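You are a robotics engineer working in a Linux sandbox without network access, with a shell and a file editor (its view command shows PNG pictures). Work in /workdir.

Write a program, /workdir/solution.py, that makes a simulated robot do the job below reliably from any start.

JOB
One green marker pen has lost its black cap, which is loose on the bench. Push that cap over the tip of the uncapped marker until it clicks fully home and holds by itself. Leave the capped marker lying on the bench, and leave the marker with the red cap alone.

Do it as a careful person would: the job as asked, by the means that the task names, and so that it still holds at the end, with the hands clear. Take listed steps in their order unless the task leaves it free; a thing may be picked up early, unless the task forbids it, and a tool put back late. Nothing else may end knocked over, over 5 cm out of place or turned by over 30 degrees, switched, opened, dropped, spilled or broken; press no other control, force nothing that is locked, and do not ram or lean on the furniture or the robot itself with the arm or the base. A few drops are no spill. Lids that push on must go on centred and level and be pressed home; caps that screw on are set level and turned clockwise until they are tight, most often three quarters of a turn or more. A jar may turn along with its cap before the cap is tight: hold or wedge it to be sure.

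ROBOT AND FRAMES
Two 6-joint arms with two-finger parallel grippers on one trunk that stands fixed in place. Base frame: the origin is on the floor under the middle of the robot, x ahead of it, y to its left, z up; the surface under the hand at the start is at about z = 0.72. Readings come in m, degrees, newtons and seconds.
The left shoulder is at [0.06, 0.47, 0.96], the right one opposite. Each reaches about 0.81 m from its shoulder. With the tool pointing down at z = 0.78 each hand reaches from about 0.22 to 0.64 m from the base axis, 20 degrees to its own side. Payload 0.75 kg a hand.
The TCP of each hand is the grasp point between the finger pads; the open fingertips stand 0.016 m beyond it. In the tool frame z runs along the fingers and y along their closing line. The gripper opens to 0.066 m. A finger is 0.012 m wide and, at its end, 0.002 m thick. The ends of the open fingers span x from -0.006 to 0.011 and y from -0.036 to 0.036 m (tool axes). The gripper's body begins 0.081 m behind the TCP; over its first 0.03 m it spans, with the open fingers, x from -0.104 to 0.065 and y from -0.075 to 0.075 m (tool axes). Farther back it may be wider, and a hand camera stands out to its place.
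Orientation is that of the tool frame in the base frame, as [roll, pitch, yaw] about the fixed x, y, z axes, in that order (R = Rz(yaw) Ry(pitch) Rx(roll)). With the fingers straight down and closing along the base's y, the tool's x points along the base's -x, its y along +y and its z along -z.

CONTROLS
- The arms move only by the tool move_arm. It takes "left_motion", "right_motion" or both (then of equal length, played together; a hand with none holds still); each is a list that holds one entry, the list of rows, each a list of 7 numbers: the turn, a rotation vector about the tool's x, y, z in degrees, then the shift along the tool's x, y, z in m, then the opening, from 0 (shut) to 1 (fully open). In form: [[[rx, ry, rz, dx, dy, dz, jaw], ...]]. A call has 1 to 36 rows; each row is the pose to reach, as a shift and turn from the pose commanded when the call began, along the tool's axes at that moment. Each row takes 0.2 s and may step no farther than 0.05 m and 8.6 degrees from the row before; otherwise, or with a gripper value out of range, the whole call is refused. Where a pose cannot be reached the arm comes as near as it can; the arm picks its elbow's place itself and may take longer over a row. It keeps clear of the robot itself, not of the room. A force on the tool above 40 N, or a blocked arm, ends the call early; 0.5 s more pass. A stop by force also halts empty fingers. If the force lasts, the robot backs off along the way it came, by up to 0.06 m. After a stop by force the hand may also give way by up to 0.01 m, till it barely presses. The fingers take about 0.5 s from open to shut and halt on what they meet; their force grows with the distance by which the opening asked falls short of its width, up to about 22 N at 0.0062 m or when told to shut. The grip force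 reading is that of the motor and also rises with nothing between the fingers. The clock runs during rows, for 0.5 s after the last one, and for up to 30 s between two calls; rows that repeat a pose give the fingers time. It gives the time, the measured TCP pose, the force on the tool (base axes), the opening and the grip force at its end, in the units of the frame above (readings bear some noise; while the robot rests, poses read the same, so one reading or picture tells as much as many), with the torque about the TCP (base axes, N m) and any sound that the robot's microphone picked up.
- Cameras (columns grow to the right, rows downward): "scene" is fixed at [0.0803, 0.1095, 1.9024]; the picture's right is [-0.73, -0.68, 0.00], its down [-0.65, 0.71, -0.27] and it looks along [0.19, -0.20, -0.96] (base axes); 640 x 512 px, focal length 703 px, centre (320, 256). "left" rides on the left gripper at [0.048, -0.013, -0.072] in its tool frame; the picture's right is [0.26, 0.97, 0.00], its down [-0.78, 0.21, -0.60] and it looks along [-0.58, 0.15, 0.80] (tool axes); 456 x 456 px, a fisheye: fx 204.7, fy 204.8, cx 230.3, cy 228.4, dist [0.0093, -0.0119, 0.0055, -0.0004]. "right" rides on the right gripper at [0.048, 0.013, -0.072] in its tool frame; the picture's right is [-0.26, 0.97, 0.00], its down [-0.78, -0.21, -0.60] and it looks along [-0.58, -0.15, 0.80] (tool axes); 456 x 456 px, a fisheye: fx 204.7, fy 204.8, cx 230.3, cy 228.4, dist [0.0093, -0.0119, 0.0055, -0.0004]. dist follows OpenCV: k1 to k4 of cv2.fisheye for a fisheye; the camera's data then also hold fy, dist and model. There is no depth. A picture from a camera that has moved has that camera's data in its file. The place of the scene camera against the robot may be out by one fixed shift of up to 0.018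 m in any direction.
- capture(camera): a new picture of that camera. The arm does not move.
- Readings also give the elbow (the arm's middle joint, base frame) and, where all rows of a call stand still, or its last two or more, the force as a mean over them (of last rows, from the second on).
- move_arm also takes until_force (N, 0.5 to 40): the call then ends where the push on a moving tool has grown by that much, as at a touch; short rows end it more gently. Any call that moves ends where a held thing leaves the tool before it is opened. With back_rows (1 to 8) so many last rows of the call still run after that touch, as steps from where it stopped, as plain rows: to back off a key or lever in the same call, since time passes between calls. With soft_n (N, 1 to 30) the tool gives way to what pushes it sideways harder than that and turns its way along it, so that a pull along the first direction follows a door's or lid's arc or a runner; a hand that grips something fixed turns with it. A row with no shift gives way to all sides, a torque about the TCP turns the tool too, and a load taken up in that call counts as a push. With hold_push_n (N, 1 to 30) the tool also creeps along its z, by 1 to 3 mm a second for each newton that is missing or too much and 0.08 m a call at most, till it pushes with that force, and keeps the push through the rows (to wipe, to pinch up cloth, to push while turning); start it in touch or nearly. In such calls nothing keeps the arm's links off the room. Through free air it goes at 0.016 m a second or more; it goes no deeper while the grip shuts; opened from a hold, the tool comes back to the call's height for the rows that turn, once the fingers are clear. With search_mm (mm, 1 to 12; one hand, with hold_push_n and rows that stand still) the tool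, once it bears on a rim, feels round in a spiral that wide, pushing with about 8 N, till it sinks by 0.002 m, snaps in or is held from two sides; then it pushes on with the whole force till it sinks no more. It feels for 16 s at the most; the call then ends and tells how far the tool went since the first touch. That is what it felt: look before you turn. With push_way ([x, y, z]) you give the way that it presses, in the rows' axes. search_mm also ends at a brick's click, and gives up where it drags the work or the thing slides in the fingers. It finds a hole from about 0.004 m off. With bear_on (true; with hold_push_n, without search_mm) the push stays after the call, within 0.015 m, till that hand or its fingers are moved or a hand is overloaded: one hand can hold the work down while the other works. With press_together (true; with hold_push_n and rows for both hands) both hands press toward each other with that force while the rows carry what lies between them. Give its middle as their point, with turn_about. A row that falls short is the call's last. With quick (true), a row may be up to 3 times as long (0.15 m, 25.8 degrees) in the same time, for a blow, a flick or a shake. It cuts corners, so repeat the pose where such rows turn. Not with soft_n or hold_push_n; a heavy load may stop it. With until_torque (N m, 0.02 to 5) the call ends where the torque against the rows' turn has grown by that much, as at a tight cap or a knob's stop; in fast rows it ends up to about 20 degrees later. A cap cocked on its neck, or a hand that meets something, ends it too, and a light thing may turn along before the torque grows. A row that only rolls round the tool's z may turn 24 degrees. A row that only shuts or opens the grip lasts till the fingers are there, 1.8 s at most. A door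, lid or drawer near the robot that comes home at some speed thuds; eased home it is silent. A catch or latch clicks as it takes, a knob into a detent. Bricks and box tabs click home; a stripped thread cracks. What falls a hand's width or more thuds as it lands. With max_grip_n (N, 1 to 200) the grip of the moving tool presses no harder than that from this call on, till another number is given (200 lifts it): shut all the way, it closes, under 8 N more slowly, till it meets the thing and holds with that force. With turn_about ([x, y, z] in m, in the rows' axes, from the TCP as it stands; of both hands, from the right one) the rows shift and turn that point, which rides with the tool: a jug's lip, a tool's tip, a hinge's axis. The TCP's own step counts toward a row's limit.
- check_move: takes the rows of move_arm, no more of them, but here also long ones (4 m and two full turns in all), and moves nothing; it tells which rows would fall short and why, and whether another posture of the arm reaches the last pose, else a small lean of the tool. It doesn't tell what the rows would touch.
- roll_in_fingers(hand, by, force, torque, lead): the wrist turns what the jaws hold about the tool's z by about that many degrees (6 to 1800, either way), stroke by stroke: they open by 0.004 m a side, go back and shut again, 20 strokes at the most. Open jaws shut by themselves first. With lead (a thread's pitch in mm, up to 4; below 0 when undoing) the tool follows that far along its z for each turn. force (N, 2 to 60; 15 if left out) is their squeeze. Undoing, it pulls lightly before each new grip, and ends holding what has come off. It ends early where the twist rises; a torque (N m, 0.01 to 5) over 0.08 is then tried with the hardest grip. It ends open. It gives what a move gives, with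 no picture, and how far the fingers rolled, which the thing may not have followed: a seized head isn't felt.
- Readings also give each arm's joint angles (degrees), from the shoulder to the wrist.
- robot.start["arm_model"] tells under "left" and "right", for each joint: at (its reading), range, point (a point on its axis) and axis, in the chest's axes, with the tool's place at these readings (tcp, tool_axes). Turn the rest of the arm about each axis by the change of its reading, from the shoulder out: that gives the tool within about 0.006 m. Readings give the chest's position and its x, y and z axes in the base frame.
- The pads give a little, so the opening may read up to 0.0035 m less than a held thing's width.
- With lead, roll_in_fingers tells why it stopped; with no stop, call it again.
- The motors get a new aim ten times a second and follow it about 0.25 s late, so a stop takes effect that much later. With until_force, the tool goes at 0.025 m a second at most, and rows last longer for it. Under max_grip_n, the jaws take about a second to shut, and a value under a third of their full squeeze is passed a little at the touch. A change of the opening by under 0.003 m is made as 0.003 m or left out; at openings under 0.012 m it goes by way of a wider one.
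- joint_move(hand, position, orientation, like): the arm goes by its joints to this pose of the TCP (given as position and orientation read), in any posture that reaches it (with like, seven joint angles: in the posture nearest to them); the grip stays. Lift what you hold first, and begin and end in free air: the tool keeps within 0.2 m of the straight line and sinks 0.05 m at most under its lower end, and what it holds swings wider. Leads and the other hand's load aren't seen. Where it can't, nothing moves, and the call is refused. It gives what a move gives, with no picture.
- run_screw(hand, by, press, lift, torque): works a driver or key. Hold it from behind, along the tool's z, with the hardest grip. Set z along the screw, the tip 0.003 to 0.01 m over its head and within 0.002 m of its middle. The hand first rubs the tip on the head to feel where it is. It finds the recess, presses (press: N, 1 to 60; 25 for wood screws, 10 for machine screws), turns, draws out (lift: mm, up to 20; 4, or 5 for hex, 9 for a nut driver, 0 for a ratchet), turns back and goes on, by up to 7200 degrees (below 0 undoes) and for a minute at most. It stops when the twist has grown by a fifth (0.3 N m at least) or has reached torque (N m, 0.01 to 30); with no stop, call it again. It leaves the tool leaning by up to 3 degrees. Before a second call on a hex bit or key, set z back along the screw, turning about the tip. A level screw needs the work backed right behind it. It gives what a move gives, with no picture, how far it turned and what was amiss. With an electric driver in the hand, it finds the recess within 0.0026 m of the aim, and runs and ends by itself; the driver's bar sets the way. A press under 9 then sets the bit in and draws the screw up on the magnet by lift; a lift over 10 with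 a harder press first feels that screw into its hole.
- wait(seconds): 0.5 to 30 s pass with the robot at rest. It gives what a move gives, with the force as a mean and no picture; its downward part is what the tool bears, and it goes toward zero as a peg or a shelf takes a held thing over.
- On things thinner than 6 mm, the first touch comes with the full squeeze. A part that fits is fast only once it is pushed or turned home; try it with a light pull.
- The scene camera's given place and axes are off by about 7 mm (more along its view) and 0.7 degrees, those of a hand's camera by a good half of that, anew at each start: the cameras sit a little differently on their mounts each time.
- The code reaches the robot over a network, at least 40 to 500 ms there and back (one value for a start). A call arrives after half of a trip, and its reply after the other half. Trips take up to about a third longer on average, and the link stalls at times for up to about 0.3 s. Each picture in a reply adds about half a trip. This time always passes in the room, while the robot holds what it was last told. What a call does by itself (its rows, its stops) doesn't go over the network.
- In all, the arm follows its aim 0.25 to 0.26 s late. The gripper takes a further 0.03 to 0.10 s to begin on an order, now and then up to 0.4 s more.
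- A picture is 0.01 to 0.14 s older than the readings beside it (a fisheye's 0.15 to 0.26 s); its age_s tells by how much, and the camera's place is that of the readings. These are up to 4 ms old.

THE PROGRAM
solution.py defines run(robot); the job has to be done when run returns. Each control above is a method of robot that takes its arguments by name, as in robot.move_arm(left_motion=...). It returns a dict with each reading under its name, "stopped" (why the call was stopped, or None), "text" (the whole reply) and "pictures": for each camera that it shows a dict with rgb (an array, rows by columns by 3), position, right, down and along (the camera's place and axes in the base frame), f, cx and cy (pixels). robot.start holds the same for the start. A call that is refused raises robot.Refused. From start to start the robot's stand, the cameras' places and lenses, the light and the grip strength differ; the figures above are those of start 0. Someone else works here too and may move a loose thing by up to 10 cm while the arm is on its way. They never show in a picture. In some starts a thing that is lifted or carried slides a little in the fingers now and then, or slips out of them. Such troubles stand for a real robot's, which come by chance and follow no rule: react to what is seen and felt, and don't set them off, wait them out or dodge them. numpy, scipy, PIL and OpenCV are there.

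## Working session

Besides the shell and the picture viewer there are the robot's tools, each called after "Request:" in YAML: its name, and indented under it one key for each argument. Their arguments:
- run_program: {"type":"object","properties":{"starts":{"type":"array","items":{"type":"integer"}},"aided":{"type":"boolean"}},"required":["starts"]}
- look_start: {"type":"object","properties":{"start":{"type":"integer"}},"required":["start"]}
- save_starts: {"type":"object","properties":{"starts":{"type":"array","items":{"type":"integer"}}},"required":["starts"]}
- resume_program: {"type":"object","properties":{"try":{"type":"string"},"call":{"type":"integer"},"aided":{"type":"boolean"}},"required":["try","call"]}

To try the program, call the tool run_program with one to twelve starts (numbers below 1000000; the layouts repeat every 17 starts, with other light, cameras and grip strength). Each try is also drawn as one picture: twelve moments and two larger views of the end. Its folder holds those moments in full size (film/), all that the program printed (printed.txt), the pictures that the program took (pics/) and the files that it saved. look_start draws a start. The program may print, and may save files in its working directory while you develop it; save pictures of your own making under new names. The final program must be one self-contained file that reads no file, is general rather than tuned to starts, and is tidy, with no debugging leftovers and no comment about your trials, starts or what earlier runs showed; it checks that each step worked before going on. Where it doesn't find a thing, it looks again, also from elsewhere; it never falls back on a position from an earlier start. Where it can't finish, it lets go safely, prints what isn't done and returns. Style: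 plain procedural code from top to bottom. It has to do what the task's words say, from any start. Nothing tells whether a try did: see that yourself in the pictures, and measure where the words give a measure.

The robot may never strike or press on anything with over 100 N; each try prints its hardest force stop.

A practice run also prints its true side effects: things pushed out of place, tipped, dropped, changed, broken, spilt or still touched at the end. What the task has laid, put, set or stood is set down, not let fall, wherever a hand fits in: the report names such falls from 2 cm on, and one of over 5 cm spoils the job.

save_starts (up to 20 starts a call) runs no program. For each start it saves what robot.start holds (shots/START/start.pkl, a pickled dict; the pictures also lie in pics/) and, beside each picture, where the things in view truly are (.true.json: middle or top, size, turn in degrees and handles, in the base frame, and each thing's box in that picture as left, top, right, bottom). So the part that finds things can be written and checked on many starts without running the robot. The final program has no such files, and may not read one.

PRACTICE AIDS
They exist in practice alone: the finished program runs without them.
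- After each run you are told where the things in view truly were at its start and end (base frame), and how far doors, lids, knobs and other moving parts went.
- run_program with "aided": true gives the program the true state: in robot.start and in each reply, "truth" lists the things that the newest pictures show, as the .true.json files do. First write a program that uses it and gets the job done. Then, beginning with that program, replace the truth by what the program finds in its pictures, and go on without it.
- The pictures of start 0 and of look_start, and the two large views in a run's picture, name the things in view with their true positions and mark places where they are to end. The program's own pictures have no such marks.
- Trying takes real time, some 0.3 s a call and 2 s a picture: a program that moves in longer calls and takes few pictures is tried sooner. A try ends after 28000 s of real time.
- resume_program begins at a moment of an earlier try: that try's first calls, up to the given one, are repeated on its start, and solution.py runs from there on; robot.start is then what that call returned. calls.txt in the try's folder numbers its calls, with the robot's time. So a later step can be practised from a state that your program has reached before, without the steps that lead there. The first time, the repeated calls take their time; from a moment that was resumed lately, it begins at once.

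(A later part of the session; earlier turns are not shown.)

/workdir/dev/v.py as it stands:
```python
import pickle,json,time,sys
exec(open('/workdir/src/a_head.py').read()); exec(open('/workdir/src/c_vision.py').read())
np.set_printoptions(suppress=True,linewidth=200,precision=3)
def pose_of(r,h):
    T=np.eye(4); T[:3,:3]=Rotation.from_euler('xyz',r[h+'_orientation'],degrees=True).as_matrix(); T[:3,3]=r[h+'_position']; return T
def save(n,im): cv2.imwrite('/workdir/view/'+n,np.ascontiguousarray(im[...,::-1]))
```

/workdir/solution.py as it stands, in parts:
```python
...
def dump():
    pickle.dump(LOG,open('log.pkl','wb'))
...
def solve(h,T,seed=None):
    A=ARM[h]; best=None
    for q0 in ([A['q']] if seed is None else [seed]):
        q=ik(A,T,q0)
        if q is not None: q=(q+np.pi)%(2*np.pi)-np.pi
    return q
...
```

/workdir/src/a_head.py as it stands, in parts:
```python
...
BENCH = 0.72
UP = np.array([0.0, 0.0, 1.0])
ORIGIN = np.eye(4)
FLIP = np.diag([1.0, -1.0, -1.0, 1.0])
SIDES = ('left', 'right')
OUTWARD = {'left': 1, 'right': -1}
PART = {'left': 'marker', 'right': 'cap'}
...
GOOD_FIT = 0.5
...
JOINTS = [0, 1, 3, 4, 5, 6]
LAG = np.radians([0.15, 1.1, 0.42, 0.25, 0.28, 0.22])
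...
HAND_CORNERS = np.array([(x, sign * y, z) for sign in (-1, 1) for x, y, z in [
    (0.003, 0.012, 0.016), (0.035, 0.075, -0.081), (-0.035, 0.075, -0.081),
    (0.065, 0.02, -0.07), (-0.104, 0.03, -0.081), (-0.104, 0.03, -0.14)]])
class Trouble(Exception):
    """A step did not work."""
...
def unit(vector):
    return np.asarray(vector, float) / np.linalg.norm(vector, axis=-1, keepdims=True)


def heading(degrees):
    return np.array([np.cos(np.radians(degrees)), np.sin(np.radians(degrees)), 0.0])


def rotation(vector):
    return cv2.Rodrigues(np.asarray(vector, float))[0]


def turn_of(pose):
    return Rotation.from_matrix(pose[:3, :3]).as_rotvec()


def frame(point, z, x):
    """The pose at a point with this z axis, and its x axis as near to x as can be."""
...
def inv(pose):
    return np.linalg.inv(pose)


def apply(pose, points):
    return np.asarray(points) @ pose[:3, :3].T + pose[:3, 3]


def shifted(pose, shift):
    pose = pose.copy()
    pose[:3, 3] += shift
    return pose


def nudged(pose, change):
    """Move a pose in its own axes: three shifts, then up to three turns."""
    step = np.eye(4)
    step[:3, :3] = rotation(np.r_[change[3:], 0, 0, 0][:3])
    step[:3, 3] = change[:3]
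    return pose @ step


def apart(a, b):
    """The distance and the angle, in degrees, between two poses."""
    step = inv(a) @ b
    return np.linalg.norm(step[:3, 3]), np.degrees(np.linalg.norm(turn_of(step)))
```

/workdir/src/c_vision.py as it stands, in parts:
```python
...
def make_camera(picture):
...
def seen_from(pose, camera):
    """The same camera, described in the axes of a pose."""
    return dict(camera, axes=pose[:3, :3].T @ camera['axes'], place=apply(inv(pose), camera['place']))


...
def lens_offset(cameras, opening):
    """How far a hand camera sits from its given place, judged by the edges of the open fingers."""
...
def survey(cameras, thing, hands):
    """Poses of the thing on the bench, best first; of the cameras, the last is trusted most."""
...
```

```bash
cd /workdir; cat > src/b_arms.py <<'E'
# ---------------------------------------------------------------- arms

def make_arm(start, side):
    model = start['arm_model'][side]
    axes, chest = np.transpose(start['chest axes']), np.array(start['chest position'])
    tool = axes @ np.transpose(model['tool_axes'])
    return {'zero': np.radians(model['at'])[JOINTS], 'range': np.radians(model['range'])[JOINTS],
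            'points': np.array(model['point'])[JOINTS] @ axes.T + chest,
            'axes': unit(np.array(model['axis'])[JOINTS] @ axes.T),
            'tool': frame(axes @ model['tcp'] + chest, tool[:, 2], tool[:, 0]),
            'lag': np.zeros(6), 'jaw': 1.0, 'lens': np.zeros(3), 'grip': None}


def forward(arm, angles):
    """The tool's pose at these joint angles, and its Jacobian."""
    pose, axes, points = np.eye(4), [], []
    for axis, point, angle in zip(arm['axes'], arm['points'], angles - arm['zero']):
        axes.append(pose[:3, :3] @ axis)
        points.append(apply(pose, point))
        joint = np.eye(4)
        joint[:3, :3] = rotation(axis * angle)
        joint[:3, 3] = point - joint[:3, :3] @ point
        pose = pose @ joint
    pose = pose @ arm['tool']
    return pose, np.hstack([np.cross(axes, pose[:3, 3] - points), axes]).T


def inverse(arm, goal, angles):
    """Joint angles near these that give the goal pose, or None."""
    for _ in range(30):
        pose, jacobian = forward(arm, angles)
        error = np.r_[goal[:3, 3] - pose[:3, 3], turn_of(goal @ inv(pose))]
        if np.abs(error).max() < 1e-6:
            return angles
        step = np.linalg.solve(jacobian.T @ jacobian + 1e-6 * np.eye(6), jacobian.T @ error)
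        angles = angles + step * min(1, 0.4 / np.abs(step).max())
    return None


def posture(arm, goal, margin=1):
    """Joint angles for a pose, some degrees clear of the limits and of a straight wrist, or None."""
    for seed in [arm['angles']] + [arm['zero'] + [0, 0, 0, 0, 0, roll] for roll in (0, 2, -2)]:
        angles = inverse(arm, goal, seed)
        if angles is not None:
            angles = (angles + np.pi) % (2 * np.pi) - np.pi
            room = min(*(angles - arm['range'][:, 0]), *(arm['range'][:, 1] - angles), angles[4] - 0.1)
            if room > np.radians(margin):
                return angles
    return None


def lowest(rig, side, tool):
    """The height of the lowest point of a hand at this pose and of what it holds."""
    points, grip = HAND_CORNERS, rig[side]['grip']
    if grip is not None:
        ends = (-0.092, 0.048) if side == 'left' else (-0.048, 0)
        points = np.vstack([points, apply(grip, np.outer(ends, UP))])
    return apply(tool, points)[:, 2].min()


def waypoints(rig, side, target, count):
    """Joint angles that take the tool straight to the target, rising where its turn would dip."""
    arm = rig[side]
    first, last = arm['pose'], forward(arm, target)[0]
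    floor = min(lowest(rig, side, first), lowest(rig, side, last))
    path = []
    for share in np.arange(1, count + 1) / count:
        angles = arm['angles'] + share * (target - arm['angles'])
        tool = forward(arm, angles)[0]
        tool[:3, 3] = first[:3, 3] + share * (last[:3, 3] - first[:3, 3])
        tool[2, 3] += max(0, floor - lowest(rig, side, tool))
        straight = inverse(arm, tool, angles)
        path.append(angles if straight is None else straight)
    return path


def take_readings(rig, reply):
    for side in SIDES:
        arm = rig[side]
        arm['pose'] = shifted(ORIGIN, reply[side + '_position'])
        arm['pose'][:3, :3] = Rotation.from_euler('xyz', reply[side + '_orientation'], True).as_matrix()
        read = np.radians(reply[side + '_joint angles'])[JOINTS]
        exact = inverse(arm, arm['pose'], read)
        arm['angles'] = read if exact is None else exact
        arm['opening'] = reply[side + '_opening']
    rig['heard'] += str(reply.get('heard', ''))


def play(rig, side, steps, **options):
    """Move one hand through these steps from its commanded pose; object to a stop or a lost part."""
    rows = [[*np.degrees(turn_of(step)).tolist(), *step[:3, 3].tolist(), rig[side]['jaw']] for step in steps]
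    try:
        reply = rig['robot'].move_arm(**{side + '_motion': [rows]}, **options)
    except rig['robot'].Refused as refusal:
        raise Trouble(f'a move was refused: {refusal}')
    take_readings(rig, reply)
    if reply['stopped']:
        rig[side]['lag'] = np.zeros(6)
    lost = [hand for hand in SIDES if rig[hand]['grip'] is not None and rig[hand]['opening'] < 0.013]
    for hand in lost:
        rig[hand]['grip'] = None
    if lost or reply['stopped']:
        raise Trouble(f'the {PART[lost[0]]} slipped out' if lost else reply['stopped'])


def follow(rig, side, path):
    """Go through joint angles, commanding each joint ahead by as much as it will lag."""
    arm = rig[side]
    before = aim = arm['angles']
    lag = arm['lag']
    back, steps = inv(forward(arm, aim + lag)[0]), []
    for angles in path:
        moving = np.abs(angles - aim) > 0.001
        lag, aim = np.where(moving, np.sign(angles - aim) * LAG, lag), np.where(moving, angles, aim)
        steps.append(back @ forward(arm, aim + lag)[0])
    arm['lag'] = lag
    play(rig, side, steps)
    slid = ((arm['angles'] - before) * np.sign(lag) > 0.0026) | (np.abs(aim - before) > 0.05)
    arm['lag'] = np.where(slid, lag, np.clip(aim + lag - arm['angles'], -LAG, LAG))


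def reach(rig, side, goal, pace=0.02, within=0.004, tries=2):
    """Bring the tool to a pose, at most pace metres a row, correcting by the readings."""
    arm = rig[side]
    target = posture(arm, goal)
    if target is None:
        raise Trouble(f'the {side} arm cannot reach far enough')
    for _ in range(tries):
        poses = [arm['pose']] + [forward(arm, angles)[0] for angles in waypoints(rig, side, target, 8)]
        distance, angle = np.max([apart(a, b) for a, b in zip(poses, poses[1:])], 0)
        path = waypoints(rig, side, target, int(8 * max(distance / pace, angle / 5)) + 1)
        for first in range(0, len(path), 36):
            follow(rig, side, path[first:first + 36])
        distance, angle = apart(arm['pose'], goal)
        if distance < within and angle < 1.5:
            return
    if distance > 0.025:
        raise Trouble(f'the {side} arm fell short')


def set_jaw(rig, side, jaw):
    if rig[side]['jaw'] != jaw:
        rig[side]['jaw'] = jaw
        play(rig, side, [ORIGIN] * 3)


E
cat > src/d_task.py <<'E'
# ---------------------------------------------------------------- looking

def look(rig, name):
    camera = make_camera(rig['robot'].capture(camera=name)['pictures'][name])
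    if name in SIDES:
        camera['place'] += rig[name]['pose'][:3, :3] @ rig[name]['lens']
    return camera


def hands_of(rig):
    return [(rig[side]['pose'], rig[side]['opening']) for side in SIDES]


def lookout(side, x=0.33, y=0.24):
    return frame([x, OUTWARD[side] * y, BENCH + 0.18], -UP, heading(180))


def set_up(robot):
    """Read the arms, raise the hands to the sides and find where their cameras really sit."""
    rig = {'robot': robot, 'heard': '', 'home': None, 'mated': False, 'latched': False}
    rig.update({side: make_arm(robot.start, side) for side in SIDES})
    take_readings(rig, robot.start)
    for side in SIDES:
        arm = rig[side]
        first = seen_from(arm['pose'], make_camera(robot.start['pictures'][side]))
        reach(rig, side, lookout(side), tries=1)
        arm['lens'] = lens_offset([first, look(rig, side)], arm['opening'])
    return rig


def find(rig, side, thing):
    """The pose of a thing on the bench, looked for from here and then from other places."""
    for spot in (None, (0.33, 0.24), (0.33, 0.04), (0.45, 0.18), (0.33, 0.36)):
        if spot:
            reach(rig, side, lookout(side, *spot), tries=1)
        found = survey([look(rig, 'scene'), look(rig, side)], thing, hands_of(rig))
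        if found:
            return found[0][1]
    raise Trouble(f'the {thing} is nowhere to be seen')


def check_grip(rig, side, thing):
    """Measure how the thing sits between the fingers, since it may have slid."""
    arm = rig[side]
    camera = seen_from(arm['pose'], look(rig, side))
    fits = [locate(camera, thing, nudged(arm['grip'], [0, 0, slide, 0, tilt]), [(ORIGIN, arm['opening'])],
                   0.004, (0.005, 0.001, 0.006, 0.015, 0.12))
            for slide in (0, -0.012, 0.012) for tilt in (0, -0.25, 0.25)]
    grip, score = max(fits, key=lambda each: each[1])
    if fits[0][1] > score - 0.03:
        grip, score = fits[0]
    if score > GOOD_FIT:
        arm['grip'] = grip


# ---------------------------------------------------------------- taking and laying down

def grip_of(angle, depth, ahead):
    """A part's pose in the tool: its axis leans by angle toward the camera and crosses the
    fingers at depth, and its origin lies ahead of that point."""
    way = np.array([np.sin(np.radians(angle)), 0, np.cos(np.radians(angle))])
    return frame([0.0025, 0, depth] + ahead * way, way, -UP)


def stands(place):
    return place[2, 2] < -0.7


def plan_grip(rig, side, place):
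    """A grip that the arm can reach, and the way in the room that the part's x then points."""
    if stands(place):
        choices = [(grip_of(25, 0.016, 0.022), heading(angle)) for angle in (-90, -135, 180, -45)]
    else:
        choices = [(grip_of(angle, 0.009, 0.032 if side == 'left' else 0.025), UP) for angle in (70, -110)]
    for grip, top in choices:
        tool = frame(place[:3, 3], place[:3, 2], top) @ inv(grip)
        if all(posture(rig[side], shifted(tool, height * UP), 5) is not None for height in (0, 0.08)):
            return grip, top
    raise Trouble(f'the {PART[side]} lies out of reach')


def hover(rig, side):
    """Go over the hand's part till a look from there agrees on where and how it rests."""
    place = find(rig, side, PART[side])
    for _ in range(4):
        grip, top = plan_grip(rig, side, place)
        reach(rig, side, shifted(frame(place[:3, 3], place[:3, 2], top) @ inv(grip), 0.08 * UP), tries=1)
        expected, place = place, find(rig, side, PART[side])
        if apart(expected, place)[0] < 0.04 and expected[:3, 2] @ place[:3, 2] > 0.9:
            return place, grip, top
    raise Trouble(f'the {PART[side]} is not where it seemed to be')


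def take(rig, side):
    """Take the hand's part off the bench, steering by the hand's camera; gives where it was."""
    arm, part = rig[side], PART[side]
    place, grip, top = hover(rig, side)
    arm['jaw'] = 1.0 if stands(place) else 0.7
    for height in (0.04, 0.014, 0, 0, 0):
        tool = frame(place[:3, 3], place[:3, 2], top) @ inv(grip)
        reach(rig, side, shifted(tool, height * UP), pace=0.008, within=0.002)
        level = frame(place[:3, 3], -UP if stands(place) else place[:3, 2] * [1, 1, 0], top)
        place, score = locate(look(rig, side), part, level, hands_of(rig))
        if score < GOOD_FIT:
            raise Trouble(f'the {part} is no longer under the hand')
        error = np.abs(apply(inv(grip), apply(inv(arm['pose']), place[:3, 3])))
        if (error < [0.0025, 0.0018, 0.003]).all():
            break
    if error.max() > 0.006:
        raise Trouble(f'the {part} is not between the fingers')
    set_jaw(rig, side, 0.0)
    if not 0.015 < arm['opening'] < 0.028:
        raise Trouble(f'the fingers missed the {part}')
    arm['grip'] = grip
    check_grip(rig, side, part)
    place = arm['pose'] @ arm['grip']
    reach(rig, side, shifted(arm['pose'], 0.025 * UP), pace=0.008, tries=1)
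    return place


def lay(rig, side, thing, place):
    """Set the held thing down on the bench at this pose, let go and rise."""
    arm = rig[side]
    for height, pace in ((0.022, 0.015), (0.008, 0.004), (-0.003, 0.002)):
        reach(rig, side, shifted(place, height * UP) @ inv(arm['grip']), pace, tries=1)
        if height > 0:
            check_grip(rig, side, thing)
    arm['grip'] = None
    set_jaw(rig, side, 0.65)
    reach(rig, side, shifted(arm['pose'], 0.07 * UP), pace=0.008, tries=1)


def fetch(rig, side):
    """Get the hand's part into its fingers, pointing away from the hand."""
    place = take(rig, side)
    if side == 'left' and rig['home'] is None:
        rig['home'] = place
    if rig[side]['grip'][0, 2] < 0:
        # It could only be taken back to front, so it is first laid where the wrist turns freely.
        way = heading(90 * OUTWARD[side])
        lay(rig, side, PART[side], frame([0.33, 0.22 * OUTWARD[side], place[2, 3]], way, UP))
        take(rig, side)


# ---------------------------------------------------------------- joining

def meeting(rig):
    """Where the marker is held for capping: low in front of the robot, nib toward the right hand."""
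    grip = rig['right']['grip']
    slope = 0.27 if grip is None or grip[2, 2] > 0.7 else 0.05
    return nudged(frame([0.335, 0, BENCH + 0.065], heading(-62) + slope * UP, UP), [0, 0, 0, 0, 0, -0.7])


def facing(marker, gap):
    """The cap's pose in line with the marker, its mouth this far from the shoulder."""
    return nudged(marker, [0, 0, gap, 0, 0, np.pi / 2]) @ FLIP


def make_room(rig):
    """Part the hands and bring each to its own side, an empty one open and raised."""
    if rig['mated']:
        if rig['right']['grip'] is None or rig['latched']:
            rig['right']['grip'] = None
            set_jaw(rig, 'right', 1.0)
        reach(rig, 'right', shifted(rig['right']['pose'], 0.06 * rig['axis']), pace=0.006, tries=1)
        rig['mated'] = False
    for side in ('right', 'left'):
        arm = rig[side]
        if arm['grip'] is None:
            set_jaw(rig, side, max(arm['jaw'], 0.65))
            if arm['pose'][2, 3] < BENCH + 0.08:
                reach(rig, side, shifted(arm['pose'], 0.06 * UP), pace=0.01, tries=1)
            arm['jaw'] = 1.0
            if apart(arm['pose'], lookout(side))[0] > 0.03:
                reach(rig, side, lookout(side), tries=1)
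        elif not rig['latched']:
            park(rig, side)


def park(rig, side):
    pose = meeting(rig) if side == 'left' else facing(meeting(rig), 0)
    reach(rig, side, shifted(pose, [0, 0.2 * OUTWARD[side], 0]) @ inv(rig[side]['grip']), tries=1)


def measure_pair(rig, bias, wide):
    """Fit both parts in both hand cameras.

    The readings misplace the right hand against the left by the pose bias, which is updated along
    with the grips. Gives the bias, and the cap's offset from the marker's shoulder.
    """
    left, right = rig['left'], rig['right']
    cameras = [seen_from(rig[side]['pose'], look(rig, side)) for side in SIDES]
    read = inv(left['pose']) @ right['pose']

    def poses_at(x):
        link = nudged(read @ bias @ right['grip'], x[10:]) @ inv(right['grip'])
        return nudged(left['grip'], x[:5]), nudged(right['grip'], x[5:10]), link

    def views_at(x):
        marker, cap, link = poses_at(x)
        poses = {'marker': marker, 'cap': link @ cap}
        hands = [(ORIGIN, left['opening']), (link, right['opening'])]
        far = seen_from(inv(link), cameras[1])
        views = [(cameras[0], 'marker'), (far, 'cap'), (far, 'marker'), (cameras[0], 'cap')]
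        return [(*view, poses, hands) for view in views[:3 if wide else 4]]

    spread = np.array([0.002, 0.001, 0.002, 0.015, 0.05] * 2 + [0.008] * 3 + [0.07] * 3)
    x, shares = fit(views_at, spread, (6, 6, 45 if wide else 12, 10))
    if min(shares[0], max(shares[2:])) < 0.4:
        raise Trouble('the marker and the cap cannot be made out together')
    left['grip'], right['grip'], link = poses_at(x)
    return inv(read) @ link, inv(facing(left['grip'], 0) @ FLIP) @ link @ right['grip'] @ FLIP


def bring_cap(rig, bias, gap, tries):
    left, right = rig['left'], rig['right']
    goal = left['pose'] @ facing(left['grip'], gap) @ inv(right['grip']) @ inv(bias)
    reach(rig, 'right', goal, pace=0.004, within=0.0012, tries=tries)


def cap_depth(rig):
    """How far the cap's mouth is from the shoulder by the readings, apart from their bias."""
    return (inv(rig['left']['pose'] @ rig['left']['grip']) @ rig['right']['pose'] @ rig['right']['grip'])[2, 3]


def push(rig, force, rows):
    """Press the cap onto the marker with this force, or pull at it if the force is negative."""
    way = -np.sign(force) * rig['axis'] @ rig['right']['pose'][:3, :3]
    rig['right']['lag'] = np.zeros(6)
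    play(rig, 'right', [ORIGIN] * rows, hold_push_n=abs(force), push_way=way.tolist())


def line_up(rig):
    """Hold the cap in front of the nib and slide it on, steering by both hand cameras."""
    for side, gap in (('left', None), ('right', 0.06)):
        for _ in range(2):
            pose = meeting(rig) if gap is None else facing(meeting(rig), gap)
            reach(rig, side, pose @ inv(rig[side]['grip']))
            before = rig[side]['grip']
            check_grip(rig, side, PART[side])
            if apart(before, rig[side]['grip'])[1] < 6:
                break
    rig['mated'], rig['axis'] = True, meeting(rig)[:3, 2]
    bias, offset = measure_pair(rig, ORIGIN, True)
    for gap, allowed in ((0.042, 0.004), (0.034, 0.002), (0.024, 0.002), (0.015, 0.002)):
        for _ in range(4):
            bring_cap(rig, bias, gap, 2)
            bias, offset = measure_pair(rig, bias, False)
            if np.hypot(*offset[:2, 3]) < allowed and np.hypot(*offset[:2, 2]) < 0.06:
                break
        else:
            raise Trouble('the cap does not line up with the marker')
        rig['axis'] = (rig['left']['pose'] @ rig['left']['grip'])[:3, 2]
    if offset[2, 3] > 0.021:
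        raise Trouble('the cap does not go over the tip')
    for gap in (0.007, 0.0):
        bring_cap(rig, bias, gap, 1)


def press_home(rig):
    """Press till the cap snaps in, then make sure that it holds against a light pull."""
    for force in (14, 20):
        push(rig, force, 10)
        if 'snap' in rig['heard']:
            break
    depth = cap_depth(rig)
    push(rig, -6, 4)
    if cap_depth(rig) - depth > 0.003 or 'pop' in rig['heard']:
        raise Trouble('the cap does not hold')
    rig['latched'] = True


# ---------------------------------------------------------------- the job

def cap_marker(rig):
    make_room(rig)
    if not rig['latched']:
        if rig['right']['grip'] is None:
            fetch(rig, 'right')
            park(rig, 'right')
        if rig['left']['grip'] is None:
            fetch(rig, 'left')
        rig['heard'] = ''
        line_up(rig)
        press_home(rig)
        make_room(rig)
    if rig['left']['grip'] is not None:
        lay(rig, 'left', 'capped', rig['home'])
    find(rig, 'left', 'capped')
    make_room(rig)


def run(robot):
    rig = set_up(robot)
    for _ in range(6):
        try:
            cap_marker(rig)
            print('The cap is on and the marker lies on the bench.')
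            return
        except Trouble as trouble:
            print(f'Starting over: {trouble}.')
E
cat > dev/wrap.py <<'E'

# ---- dev wrapper
import pickle as _pk, time as _tm
_LOG=[]; _T=[0]
def _p(*a): print('%5.1f'%_T[0],*a)
def _truth(r):
    t=r.get('truth')
    if not t: return ''
    t=t['things'] if isinstance(t,dict) else t
    return ' '.join('%s%s t%d'%(o['name'][0],o['centre'],o['tilt']) for o in t if o['name'].startswith('black') or (o['name']=='marker cap' and o['centre'][0]<0.56))
class _Proxy:
    def __init__(s,robot): s.r=robot; s.start=robot.start; s.Refused=robot.Refused; _LOG.append(('start',{},robot.start)); s.n=0; s.last=None
    def __getattr__(s,name):
        def call(**kw):
            r=getattr(s.r,name)(**kw); s.n+=1; _LOG.append((name,kw,r)); _T[0]=r.get('time_s',_T[0])
            extra=[l[:200] for l in r['text'].split('\n') if not l.startswith(('left','right','chest','time','stops so far'))] if name!='capture' else []
            if extra: _p('#%d'%s.n,extra)
            if name=='capture' and _truth(r): _p('#%d'%s.n,'   truth',_truth(r))
            return r
        return call
def _trace(name,show):
    f=globals()[name]
    def g(*a,**k):
        out=f(*a,**k); _LOG.append(('note',name,show(out,*a))); _p('#%d'%_R[0].n,name,_LOG[-1][2]); return out
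    globals()[name]=g
def _f(v,k=1): return np.round(np.asarray(v)*k,3 if k==1 else 1).tolist()
def _g(g): return 'ang %.0f at %s'%(np.degrees(np.arctan2(g[0,2],g[2,2])),_f(g[:3,3],1e3)) if g is not None else None
_R=[None]; _LAST={}
_loc=locate
def locate(*a,**k):
    out=_loc(*a,**k); _LAST.setdefault('loc',[]).append(out[1]); return out
_fit=fit
def fit(*a,**k):
    out=_fit(*a,**k); _LAST['sh']=out[1]; _LAST['views']=a[0](out[0]); return out
_trace('survey',lambda o,c,t,h:'%s %s'%(t,[(round(s,2),_f(p[:3,3]),np.round(p[:3,2],1).tolist()) for s,p in o[:1]+[x for x in o if apart(x[1],o[0][1])[0]>0.015][:1]]))
_trace('check_grip',lambda o,rig,s,t:'%s %s %.2f'%(t,_g(rig[s]['grip']),max(_LAST['loc'][-9:])))
_trace('take',lambda o,rig,s:'%s %s %s'%(s,_f(o[:3,3]),_f(o[:3,2])))
_trace('measure_pair',lambda o,rig,b,w:'off %s %s sh %s | %s | %s'%(_f(o[1][:3,3],1e3),_f(o[1][:2,2],57.3),np.round(_LAST['sh'],2).tolist(),_g(rig['left']['grip']),_g(rig['right']['grip'])))
_trace('push',lambda o,rig,f,n:'%d depth %.1f'%(f,1e3*cap_depth(rig)))
_trace('set_up',lambda o,r:str([_f(o[s]['lens'],1e3) for s in SIDES]))
_trace('lay',lambda o,rig,s,t,p:t)
_run=run
def run(robot):
    _R[0]=_Proxy(robot)
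    try: _run(_R[0])
    finally: _pk.dump(_LOG,open('log.pkl','wb'))
E
cat > dev/build.sh <<'E'
#!/bin/sh
# build.sh [extra dev files]
cd /workdir; cat src/a_head.py src/b_arms.py src/c_vision.py src/d_task.py "$@" > solution.py; python -m py_compile solution.py
E
chmod +x dev/build.sh; dev/build.sh dev/wrap.py
cat > dev/t.py <<'E'
exec(open('dev/v.py').read()); exec(open('src/b_arms.py').read()); exec(open('src/d_task.py').read())
r=pickle.load(open('shots/1/start.pkl','rb'))
rig={'heard':''}; rig.update({s:make_arm(r,s) for s in SIDES}); take_readings(rig,r)
def show(n,side,T):
    q=posture(rig[side],T); print(n,side,None if q is None else np.degrees(q).round(),round(lowest(rig,side,T)-BENCH,3))
for s in SIDES:
    for spot in ((0.33, 0.24), (0.33, 0.04), (0.45, 0.18), (0.33, 0.36)): show('lookout',s,lookout(s,*spot))
for g in (grip_of(25,0.016,0.022),grip_of(70,0.009,0.025),grip_of(60,0.009,0.025)):
    rig['right']['grip']=g
    for a in (55,70,85):
        rig['left']['grip']=grip_of(a,0.009,0.032)
        show('meet %d'%a,'left',meeting(rig)@inv(rig['left']['grip'])); show('park','left',shifted(meeting(rig),[0,0.2,0])@inv(rig['left']['grip']))
    for gap in (0,0.06): show('meet','right',facing(meeting(rig),gap)@inv(g))
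    show('park','right',shifted(facing(meeting(rig),0),[0,-0.2,0])@inv(g))
E
python dev/t.py
```

```text
lookout left [ 40.   7. 113.   0.  60.  40.] 0.164
lookout left [58. 34. 71.  0. 75. 58.] 0.164
lookout left [37. 30. 78.  0. 72. 37.] 0.164
lookout left [ 22.  -4. 127.   0.  57.  22.] 0.164
lookout right [ 40.   7. 113.   0.  60.  40.] 0.164
lookout right [58. 34. 70.  0. 75. 58.] 0.164
lookout right [37. 30. 78.  0. 72. 37.] 0.164
lookout right [ 22.  -4. 127.   0.  57.  22.] 0.164
meet 55 left [ 42.  43. 110. 108.  51.  73.] 0.011
park left [ 11.  37. 131.  87.  63.  58.] 0.011
meet 70 left [ 42.  43. 100.  79.  50. 100.] 0.039
park left [ 15.  33. 124.  68.  58.  78.] 0.039
meet 85 left [ 43.  46.  87.  55.  58. 122.] 0.041
park left [ 20.  33. 115.  50.  61.  97.] 0.041
meet right [ 41.  41. 106. 101.  47. -20.] 0.047
meet right [ 33.  37. 109.  93.  51. -19.] 0.062
park right [ 12.  33. 127.  84.  60. -36.] 0.047
meet 55 left [ 43.  39. 106.  90.  44.  98.] 0.047
park left [ 15.  30. 130.  77.  55.  78.] 0.047
meet 70 left [ 43.  42.  93.  62.  52. 124.] 0.051
park left [ 18.  30. 120.  56.  57.  99.] 0.051
meet 85 left [ 44.  48.  77.  44.  68. 140.] 0.05
park left [ 23.  33. 110.  39.  66. 116.] 0.05
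meet right [  60.   34.  116. -163.   22.  -88.] 0.053
meet right None 0.056
park right [ 32.  23. 148. 158.  43. -73.] 0.053
meet 55 left [ 43.  39. 106.  90.  44.  98.] 0.047
park left [ 15.  30. 130.  77.  55.  78.] 0.047
meet 70 left [ 43.  42.  93.  62.  52. 124.] 0.051
park left [ 18.  30. 120.  56.  57.  99.] 0.051
meet 85 left [ 44.  48.  77.  44.  68. 140.] 0.05
park left [ 23.  33. 110.  39.  66. 116.] 0.05
meet right [ 54.  35. 117. 163.  27. -60.] 0.051
meet right [ 45.  33. 122. 150.  31. -55.] 0.054
park right [ 24.  26. 145. 136.  48. -62.] 0.051
```

```bash
cd /workdir; python - <<'E'
s=open('src/d_task.py').read()
s=s.replace('''    slope = 0.27 if grip is None or grip[2, 2] > 0.7 else 0.05
    return nudged(frame([0.335, 0, BENCH + 0.065], heading(-62) + slope * UP, UP), [0, 0, 0, 0, 0, -0.7])''','''    way = heading(-62) + 0.27 * UP if grip is None or grip[2, 2] > 0.7 else heading(-48) + 0.05 * UP
    return nudged(frame([0.335, 0, BENCH + 0.065], way, UP), [0, 0, 0, 0, 0, -0.7])''')
s=s.replace('''        choices = [(grip_of(angle, 0.009, 0.032 if side == 'left' else 0.025), UP) for angle in (70, -110)]''','''        angle, ahead = (70, 0.032) if side == 'left' else (62, 0.025)
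        choices = [(grip_of(angle + turn, 0.009, ahead), UP) for turn in (0, 180)]''')
open('src/d_task.py','w').write(s)
E
dev/build.sh dev/wrap.py
```

```text
(no output)
```

Request:
run_program:
  starts: [3]
  aided: true

```text
start 3: the program ran to its end; ended at 156 s after 105 calls; force stops 0; side effects: none; picture: runs/013_start3/film.png
truly, at the start (base frame, m): black-ink marker pen middle [0.359, 0.061, 0.73], turned -53.0 degrees; marker cap middle [0.35, -0.18, 0.744], turned -90.0 degrees; rubber stamp middle [0.515, 0.0, 0.759], turned -82.0 degrees; contents card middle [0.505, 0.13, 0.72], turned -86.0 degrees; ink pad middle [0.525, -0.11, 0.726], turned -90.0 degrees; contents card middle [0.56, -0.25, 0.72], turned -104.0 degrees; red-ink marker pen middle [0.535, -0.352, 0.73], turned 168.0 degrees; ink pad lid middle [0.597, -0.11, 0.732], turned to 170.0 degrees (shut 0.0, open 175.0); label roll middle [0.63, 0.2, 0.771], turned -90.0 degrees; marker cap middle [0.587, -0.363, 0.731], turned 168.0 degrees; print button middle [0.738, 0.075, 0.808], slid to -0.0 (shut 0.0, open 0.003); first bench drawer middle [0.416, 0.067, 0.589], slid to 0.0 (shut 0.0, open 0.32); printer switch middle [0.74, 0.168, 0.809], turned to -10.0 degrees (shut -10.0, open 10.0); polythene sleeve middle [0.56, -0.5, 0.72], its own corners [[0.461, -0.435, 0.72], [0.469, -0.575, 0.72], [0.658, -0.565, 0.72], [0.651, -0.425, 0.72]], 100% lying open; label printer middle [0.819, 0.12, 0.762], turned -90.0 degrees
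truly, at the end (base frame, m): black-ink marker pen middle [0.356, 0.06, 0.73], turned -43.0 degrees; marker cap middle [0.364, 0.112, 0.731], turned -9.0 degrees; contents card middle [0.505, 0.13, 0.72], turned -86.0 degrees; red-ink marker pen middle [0.535, -0.352, 0.73], turned 168.0 degrees; contents card middle [0.56, -0.25, 0.72], turned -104.0 degrees; ink pad middle [0.525, -0.11, 0.726], turned -90.0 degrees; label roll middle [0.63, 0.2, 0.771], turned -90.0 degrees; marker cap middle [0.587, -0.363, 0.731], turned 168.0 degrees; rubber stamp middle [0.515, 0.0, 0.759], turned -82.0 degrees; ink pad lid middle [0.597, -0.11, 0.732], turned to 170.0 degrees (shut 0.0, open 175.0); first bench drawer middle [0.416, 0.067, 0.589], slid to 0.0 (shut 0.0, open 0.32); polythene sleeve middle [0.56, -0.5, 0.72], its own corners [[0.461, -0.435, 0.72], [0.469, -0.575, 0.72], [0.658, -0.565, 0.72], [0.651, -0.425, 0.72]], 100% lying open; printer switch middle [0.74, 0.168, 0.809], turned to -10.0 degrees (shut -10.0, open 10.0)
truly, parts that move: ink pad lid turns from 0 (shut) to 175 (open) degrees: 170 at the start, 170 to 170 on the way, 170 at the end; print button slides from 0 (shut) to 3 (open) mm: -0 at the start, -0 to -0 on the way, -0 at the end; first bench drawer slides from 0 (shut) to 320 (open) mm: 0 at the start, 0 to 0 on the way, 0 at the end; printer switch turns from -10 (shut) to 10 (open) degrees: -10 at the start, -10 to -10 on the way, -10 at the end; postal scale tare button slides from 0 (shut) to 2 (open) mm: -0 at the start, -0 to -0 on the way, -0 at the end
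3.9, 53.7] [0.8, -0.4] sh [0.83, 0.82, 0.84] | ang 69 at [33.4, 1.0, 21.2] | ang 32 at [10.7, 0.6, 37.0]
 99.2 #66    truth b[0.322, 0.023, 0.779] t75 m[0.362, -0.06, 0.808] t71
 99.2 #67    truth b[0.322, 0.023, 0.779] t75 m[0.362, -0.06, 0.808] t71
 99.2 #67 measure_pair off [1.4, -0.0, 43.7] [4.2, -0.4] sh [0.82, 0.78, 0.79, 0.82] | ang 70 at [33.2, 0.7, 20.6] | ang 28 at [10.2, 0.2, 36.5]
101.3 #70    truth b[0.322, 0.023, 0.779] t75 m[0.366, -0.058, 0.805] t74
101.3 #71    truth b[0.322, 0.023, 0.779] t75 m[0.366, -0.058, 0.805] t74
101.3 #71 measure_pair off [-1.1, -0.6, 41.8] [0.4, -0.0] sh [0.8, 0.76, 0.79, 0.84] | ang 70 at [33.2, 0.8, 20.7] | ang 28 at [9.9, 0.5, 35.8]
103.6 #74    truth b[0.322, 0.023, 0.78] t75 m[0.359, -0.051, 0.803] t75
103.6 #75    truth b[0.322, 0.023, 0.78] t75 m[0.359, -0.051, 0.803] t75
103.6 #75 measure_pair off [0.9, 0.8, 33.0] [-0.8, -0.1] sh [0.81, 0.87, 0.84, 0.8] | ang 69 at [33.3, 1.1, 20.6] | ang 28 at [10.4, 0.0, 35.9]
106.2 #78    truth b[0.322, 0.023, 0.78] t75 m[0.357, -0.042, 0.803] t75
106.2 #79    truth b[0.322, 0.023, 0.78] t75 m[0.357, -0.042, 0.803] t75
106.2 #79 measure_pair off [-1.2, -2.1, 23.3] [0.0, 0.4] sh [0.8, 0.85, 0.83, 0.78] | ang 69 at [33.2, 1.0, 21.2] | ang 28 at [10.3, 0.0, 35.6]
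107.4 #81    truth b[0.322, 0.023, 0.78] t75 m[0.355, -0.043, 0.802] t74
107.4 #82    truth b[0.322, 0.023, 0.78] t75 m[0.355, -0.043, 0.802] t74
107.4 #82 measure_pair off [1.3, 0.2, 23.6] [0.2, 0.1] sh [0.8, 0.84, 0.82, 0.79] | ang 69 at [33.0, 1.0, 20.9] | ang 28 at [10.3, 0.0, 35.9]
109.7 #85    truth b[0.322, 0.023, 0.781] t75 m[0.352, -0.036, 0.799] t74
109.7 #86    truth b[0.322, 0.023, 0.781] t75 m[0.352, -0.036, 0.799] t74
109.7 #86 measure_pair off [-0.4, 0.6, 14.5] [-0.0, -0.7] sh [0.78, 0.85, 0.81, 0.77] | ang 69 at [33.2, 0.9, 20.5] | ang 28 at [10.1, -0.2, 35.7]
114.9 #89 ['heard: snap']
114.9 #89 push 14 depth 4.1
116.3 #90 push -6 depth 4.1
135.5 #96    truth b[0.354, 0.062, 0.75] t93 m[0.363, 0.114, 0.747] t93
135.5 #96 check_grip capped ang 68 at [33.9, 0.6, 21.3] 0.68
137.6 #98    truth b[0.355, 0.06, 0.737] t91 m[0.363, 0.112, 0.736] t91
137.6 #98 check_grip capped ang 67 at [34.2, 0.4, 21.6] 0.69
144.8 #101 lay capped
144.8 #102    truth b[0.356, 0.06, 0.73] t90 m[0.364, 0.112, 0.731] t90
144.8 #103    truth b[0.356, 0.06, 0.73] t90 m[0.364, 0.112, 0.731] t90
144.8 #103 survey capped [(np.float64(0.77), [0.364, 0.095, 0.729], [0.2, 1.0, -0.0])]
The cap is on and the marker lies on the bench.
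```

View /workdir/runs/013_start3/film.png

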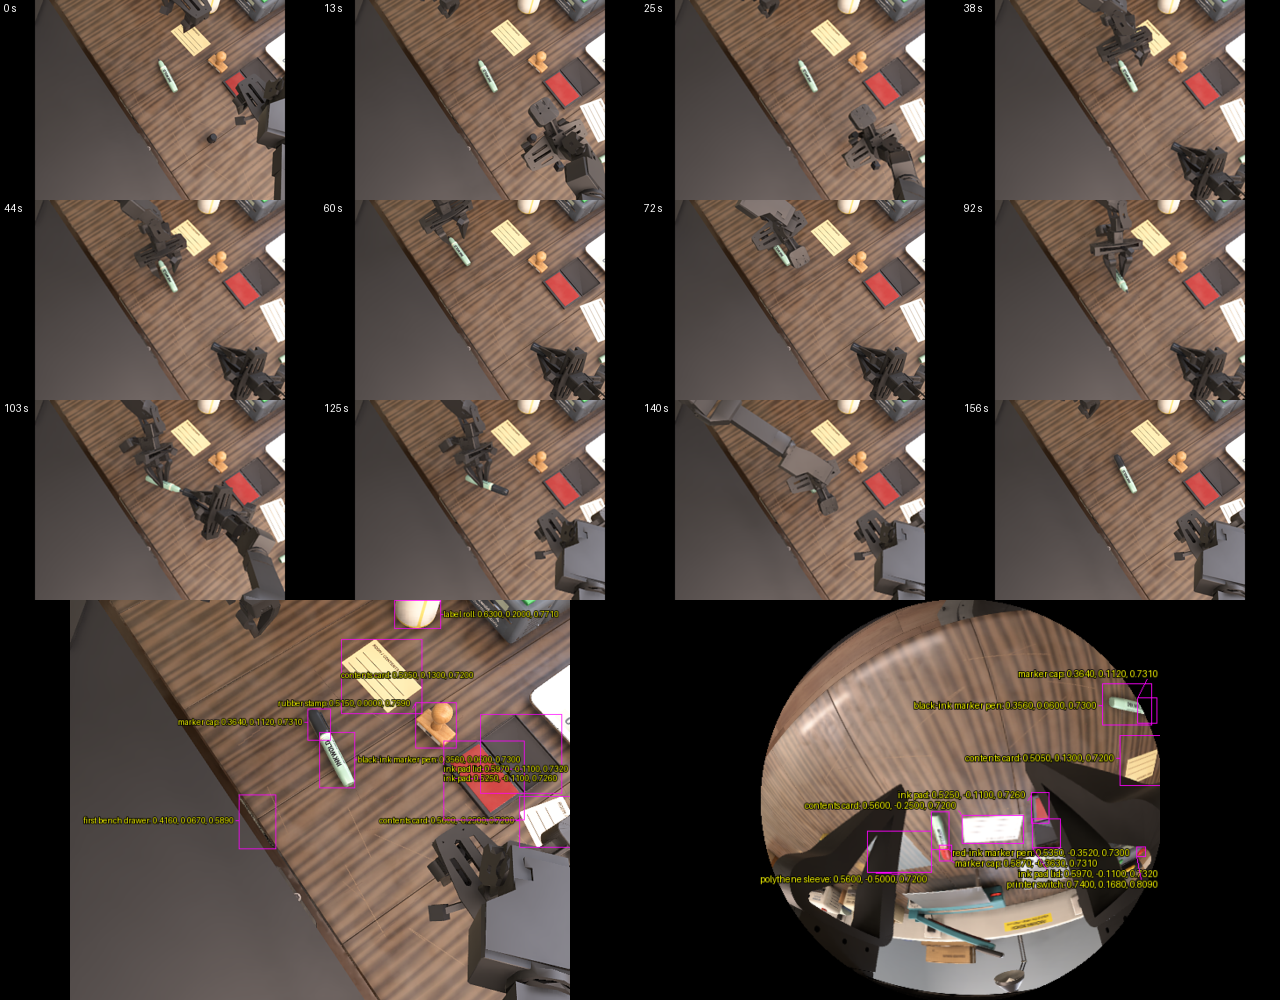

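```bash
cd /workdir; head -42 runs/013_start3/printed.txt | cut -c1-170
```

```text
  2.4 #2    truth b[0.359, 0.061, 0.73] t90 m[0.35, -0.18, 0.744] t0
  4.0 #4    truth b[0.359, 0.061, 0.73] t90 m[0.35, -0.18, 0.744] t0
  4.0 #4 set_up [[-2.5, 1.3, -0.9], [-3.1, -0.6, 8.1]]
  4.0 #5    truth b[0.359, 0.061, 0.73] t90 m[0.35, -0.18, 0.744] t0
  4.0 #6    truth b[0.359, 0.061, 0.73] t90 m[0.35, -0.18, 0.744] t0
  4.0 #6 survey cap [(np.float64(1.39), [0.34, -0.181, 0.739], [0.0, 0.0, -1.0])]
 12.9 #8    truth b[0.359, 0.061, 0.73] t90 m[0.35, -0.18, 0.744] t0
 12.9 #9    truth b[0.359, 0.061, 0.73] t90 m[0.35, -0.18, 0.744] t0
 12.9 #9 survey cap [(np.float64(1.46), [0.351, -0.18, 0.728], [0.0, 0.0, -1.0])]
 19.1 #11    truth b[0.359, 0.061, 0.73] t90 m[0.35, -0.18, 0.744] t0
 20.6 #13    truth b[0.359, 0.061, 0.73] t90 m[0.35, -0.18, 0.744] t0
 21.9 #15    truth b[0.359, 0.061, 0.73] t90 m[0.35, -0.18, 0.744] t0
 23.7 #17    truth b[0.359, 0.061, 0.73] t90 m[0.349, -0.18, 0.744] t0
 23.7 #17 check_grip cap ang 33 at [11.4, 0.7, 36.0] 0.87
 25.4 #18 take right [0.351, -0.18, 0.721] [0.016, -0.099, -0.995]
 31.1 #20    truth b[0.359, 0.061, 0.73] t90 m[0.34, -0.219, 0.789] t72
 31.1 #21    truth b[0.359, 0.061, 0.73] t90 m[0.34, -0.219, 0.789] t72
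 31.1 #21 survey marker [(np.float64(1.72), [0.369, 0.086, 0.714], [0.1, 1.0, 0.0]), (np.float64(1.37), [0.358, 0.017, 0.716], [-0.1, -1.0, 0.0])]
 38.2 #23    truth b[0.359, 0.061, 0.73] t90 m[0.338, -0.219, 0.789] t72
 38.2 #24    truth b[0.359, 0.061, 0.73] t90 m[0.338, -0.219, 0.789] t72
 38.2 #24 survey marker [(np.float64(1.85), [0.363, 0.096, 0.726], [0.1, 1.0, -0.0]), (np.float64(1.25), [0.353, 0.027, 0.729], [-0.1, -1.0, 0.1])]
 42.5 #26    truth b[0.359, 0.061, 0.73] t90 m[0.338, -0.219, 0.788] t72
 44.1 #28    truth b[0.359, 0.061, 0.73] t90 m[0.338, -0.219, 0.788] t72
 45.2 #30    truth b[0.359, 0.061, 0.73] t90 m[0.338, -0.219, 0.788] t72
 46.8 #32    truth b[0.358, 0.06, 0.73] t90 m[0.338, -0.219, 0.788] t72
 46.8 #32 check_grip marker ang -110 at [-28.5, 1.0, -2.6] 0.87
 48.6 #33 take left [0.363, 0.094, 0.727] [0.15, 0.989, -0.01]
 51.0 #35    truth b[0.332, 0.185, 0.755] t90 m[0.337, -0.219, 0.788] t72
 51.0 #35 check_grip marker ang -109 at [-29.9, 1.1, -2.9] 0.87
 53.1 #37    truth b[0.33, 0.188, 0.736] t88 m[0.337, -0.219, 0.788] t72
 53.1 #37 check_grip marker ang -109 at [-29.6, 0.9, -2.3] 0.86
 60.0 #40 lay marker
 60.0 #41    truth b[0.333, 0.184, 0.73] t90 m[0.337, -0.219, 0.787] t72
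 60.0 #42    truth b[0.333, 0.184, 0.73] t90 m[0.337, -0.219, 0.787] t72
 60.0 #42 survey marker [(np.float64(1.88), [0.331, 0.218, 0.727], [0.0, 1.0, -0.0]), (np.float64(1.28), [0.331, 0.149, 0.73], [0.0, -1.0, 0.1])]
 72.3 #45    truth b[0.333, 0.184, 0.73] t90 m[0.337, -0.219, 0.787] t72
 72.3 #46    truth b[0.333, 0.184, 0.73] t90 m[0.337, -0.219, 0.787] t72
 72.3 #46 survey marker [(np.float64(1.22), [0.335, 0.219, 0.73], [0.0, 1.0, 0.0]), (np.float64(0.85), [0.335, 0.149, 0.729], [-0.0, -1.0, 0.0])]
 76.9 #48    truth b[0.333, 0.184, 0.73] t90 m[0.337, -0.219, 0.787] t72
 78.4 #50    truth b[0.333, 0.184, 0.73] t90 m[0.337, -0.219, 0.787] t72
 80.4 #53    truth b[0.333, 0.184, 0.73] t90 m[0.337, -0.219, 0.787] t72
 81.9 #55    truth b[0.331, 0.185, 0.73] t90 m[0.337, -0.219, 0.787] t72
```

```bash
cd /workdir; cat > dev/t.py <<'E'
exec(open('dev/v.py').read()); exec(open('src/b_arms.py').read()); exec(open('src/d_task.py').read())
r=pickle.load(open('shots/1/start.pkl','rb'))
rig={'heard':''}; rig.update({s:make_arm(r,s) for s in SIDES}); take_readings(rig,r)
for p in ([0.364,0.091],[0.38,0.08],[0.42,0.03],[0.3,0.0]):
  for a in (70,78,86):
    o=[]
    for h in (0,0.04,0.08):
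        q=posture(rig['left'],shifted(frame([*p,0.73],heading(80),UP)@inv(grip_of(a,0.009,0.032)),h*UP),-30); o.append(None if q is None else np.degrees(q).round().astype(int).tolist())
    print(p,a,o)
E
python dev/t.py
```

```text
[0.364, 0.091] 70 [[59, 61, 55, -13, 80, -37], [59, 56, 56, -13, 84, -37], [59, 53, 55, -13, 88, -38]]
[0.364, 0.091] 78 [[57, 55, 65, -9, 69, -39], [57, 51, 65, -8, 73, -39], [57, 47, 64, -8, 78, -40]]
[0.364, 0.091] 86 [[55, 51, 73, -3, 59, -43], [55, 46, 73, -3, 64, -43], [55, 42, 72, -3, 69, -44]]
[0.38, 0.08] 70 [[59, 66, 45, -13, 85, -39], [59, 61, 46, -13, 89, -39], [59, 58, 44, -13, 93, -40]]
[0.38, 0.08] 78 [[57, 59, 57, -9, 73, -40], [57, 55, 57, -8, 77, -41], [57, 51, 56, -8, 82, -42]]
[0.38, 0.08] 86 [[55, 54, 66, -3, 63, -44], [55, 50, 66, -3, 67, -44], [55, 46, 65, -3, 72, -44]]
[0.42, 0.03] 70 [None, None, None]
[0.42, 0.03] 78 [None, None, None]
[0.42, 0.03] 86 [[54, 74, 24, -3, 84, -45], [54, 71, 24, -3, 88, -46], [54, 69, 19, -3, 94, -46]]
[0.3, 0.0] 70 [None, None, None]
[0.3, 0.0] 78 [[67, 69, 36, -6, 85, -31], [67, 65, 36, -6, 89, -32], [67, 62, 34, -6, 94, -32]]
[0.3, 0.0] 86 [[66, 61, 52, -2, 71, -33], [66, 57, 52, -2, 75, -33], [66, 53, 51, -2, 79, -34]]
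```

```bash
cd /workdir; python - <<'E'
s=open('src/d_task.py').read()
s=s.replace('''        angle, ahead = (70, 0.032) if side == 'left' else (62, 0.025)
        choices = [(grip_of(angle + turn, 0.009, ahead), UP) for turn in (0, 180)]''','''        angles, ahead = ((70, 82, -110), 0.032) if side == 'left' else ((62, -115), 0.025)
        choices = [(grip_of(angle, 0.009, ahead), UP) for angle in angles]''')
s=s.replace("BENCH + 0.065]","BENCH + 0.059]")
open('src/d_task.py','w').write(s)
s=open('dev/wrap.py').read()
s=s.replace("def _p(*a): print('%5.1f'%_T[0],*a)","_TR=[]\ndef _p(*a): _TR.append(' '.join(['%5.1f'%_T[0],*map(str,a)]))\n_print=print\ndef print(*a): _p('>>>',*a); _print(*a)")
s=s.replace("finally: _pk.dump(_LOG,open('log.pkl','wb'))","finally: _pk.dump(_LOG,open('log.pkl','wb')); open('trace.txt','w').write('\\n'.join(_TR)+'\\n')")
s=s.replace("if name=='capture' and _truth(r): _p('#%d'%s.n,'   truth',_truth(r))","if name=='capture' and _truth(r) and _truth(r)!=s.last: s.last=_truth(r); _p('#%d'%s.n,'   truth',_truth(r))")
s=s.replace("round(s,2),_f","round(float(s),2),_f")
open('dev/wrap.py','w').write(s)
E
dev/build.sh dev/wrap.py
```

```text
(no output)
```

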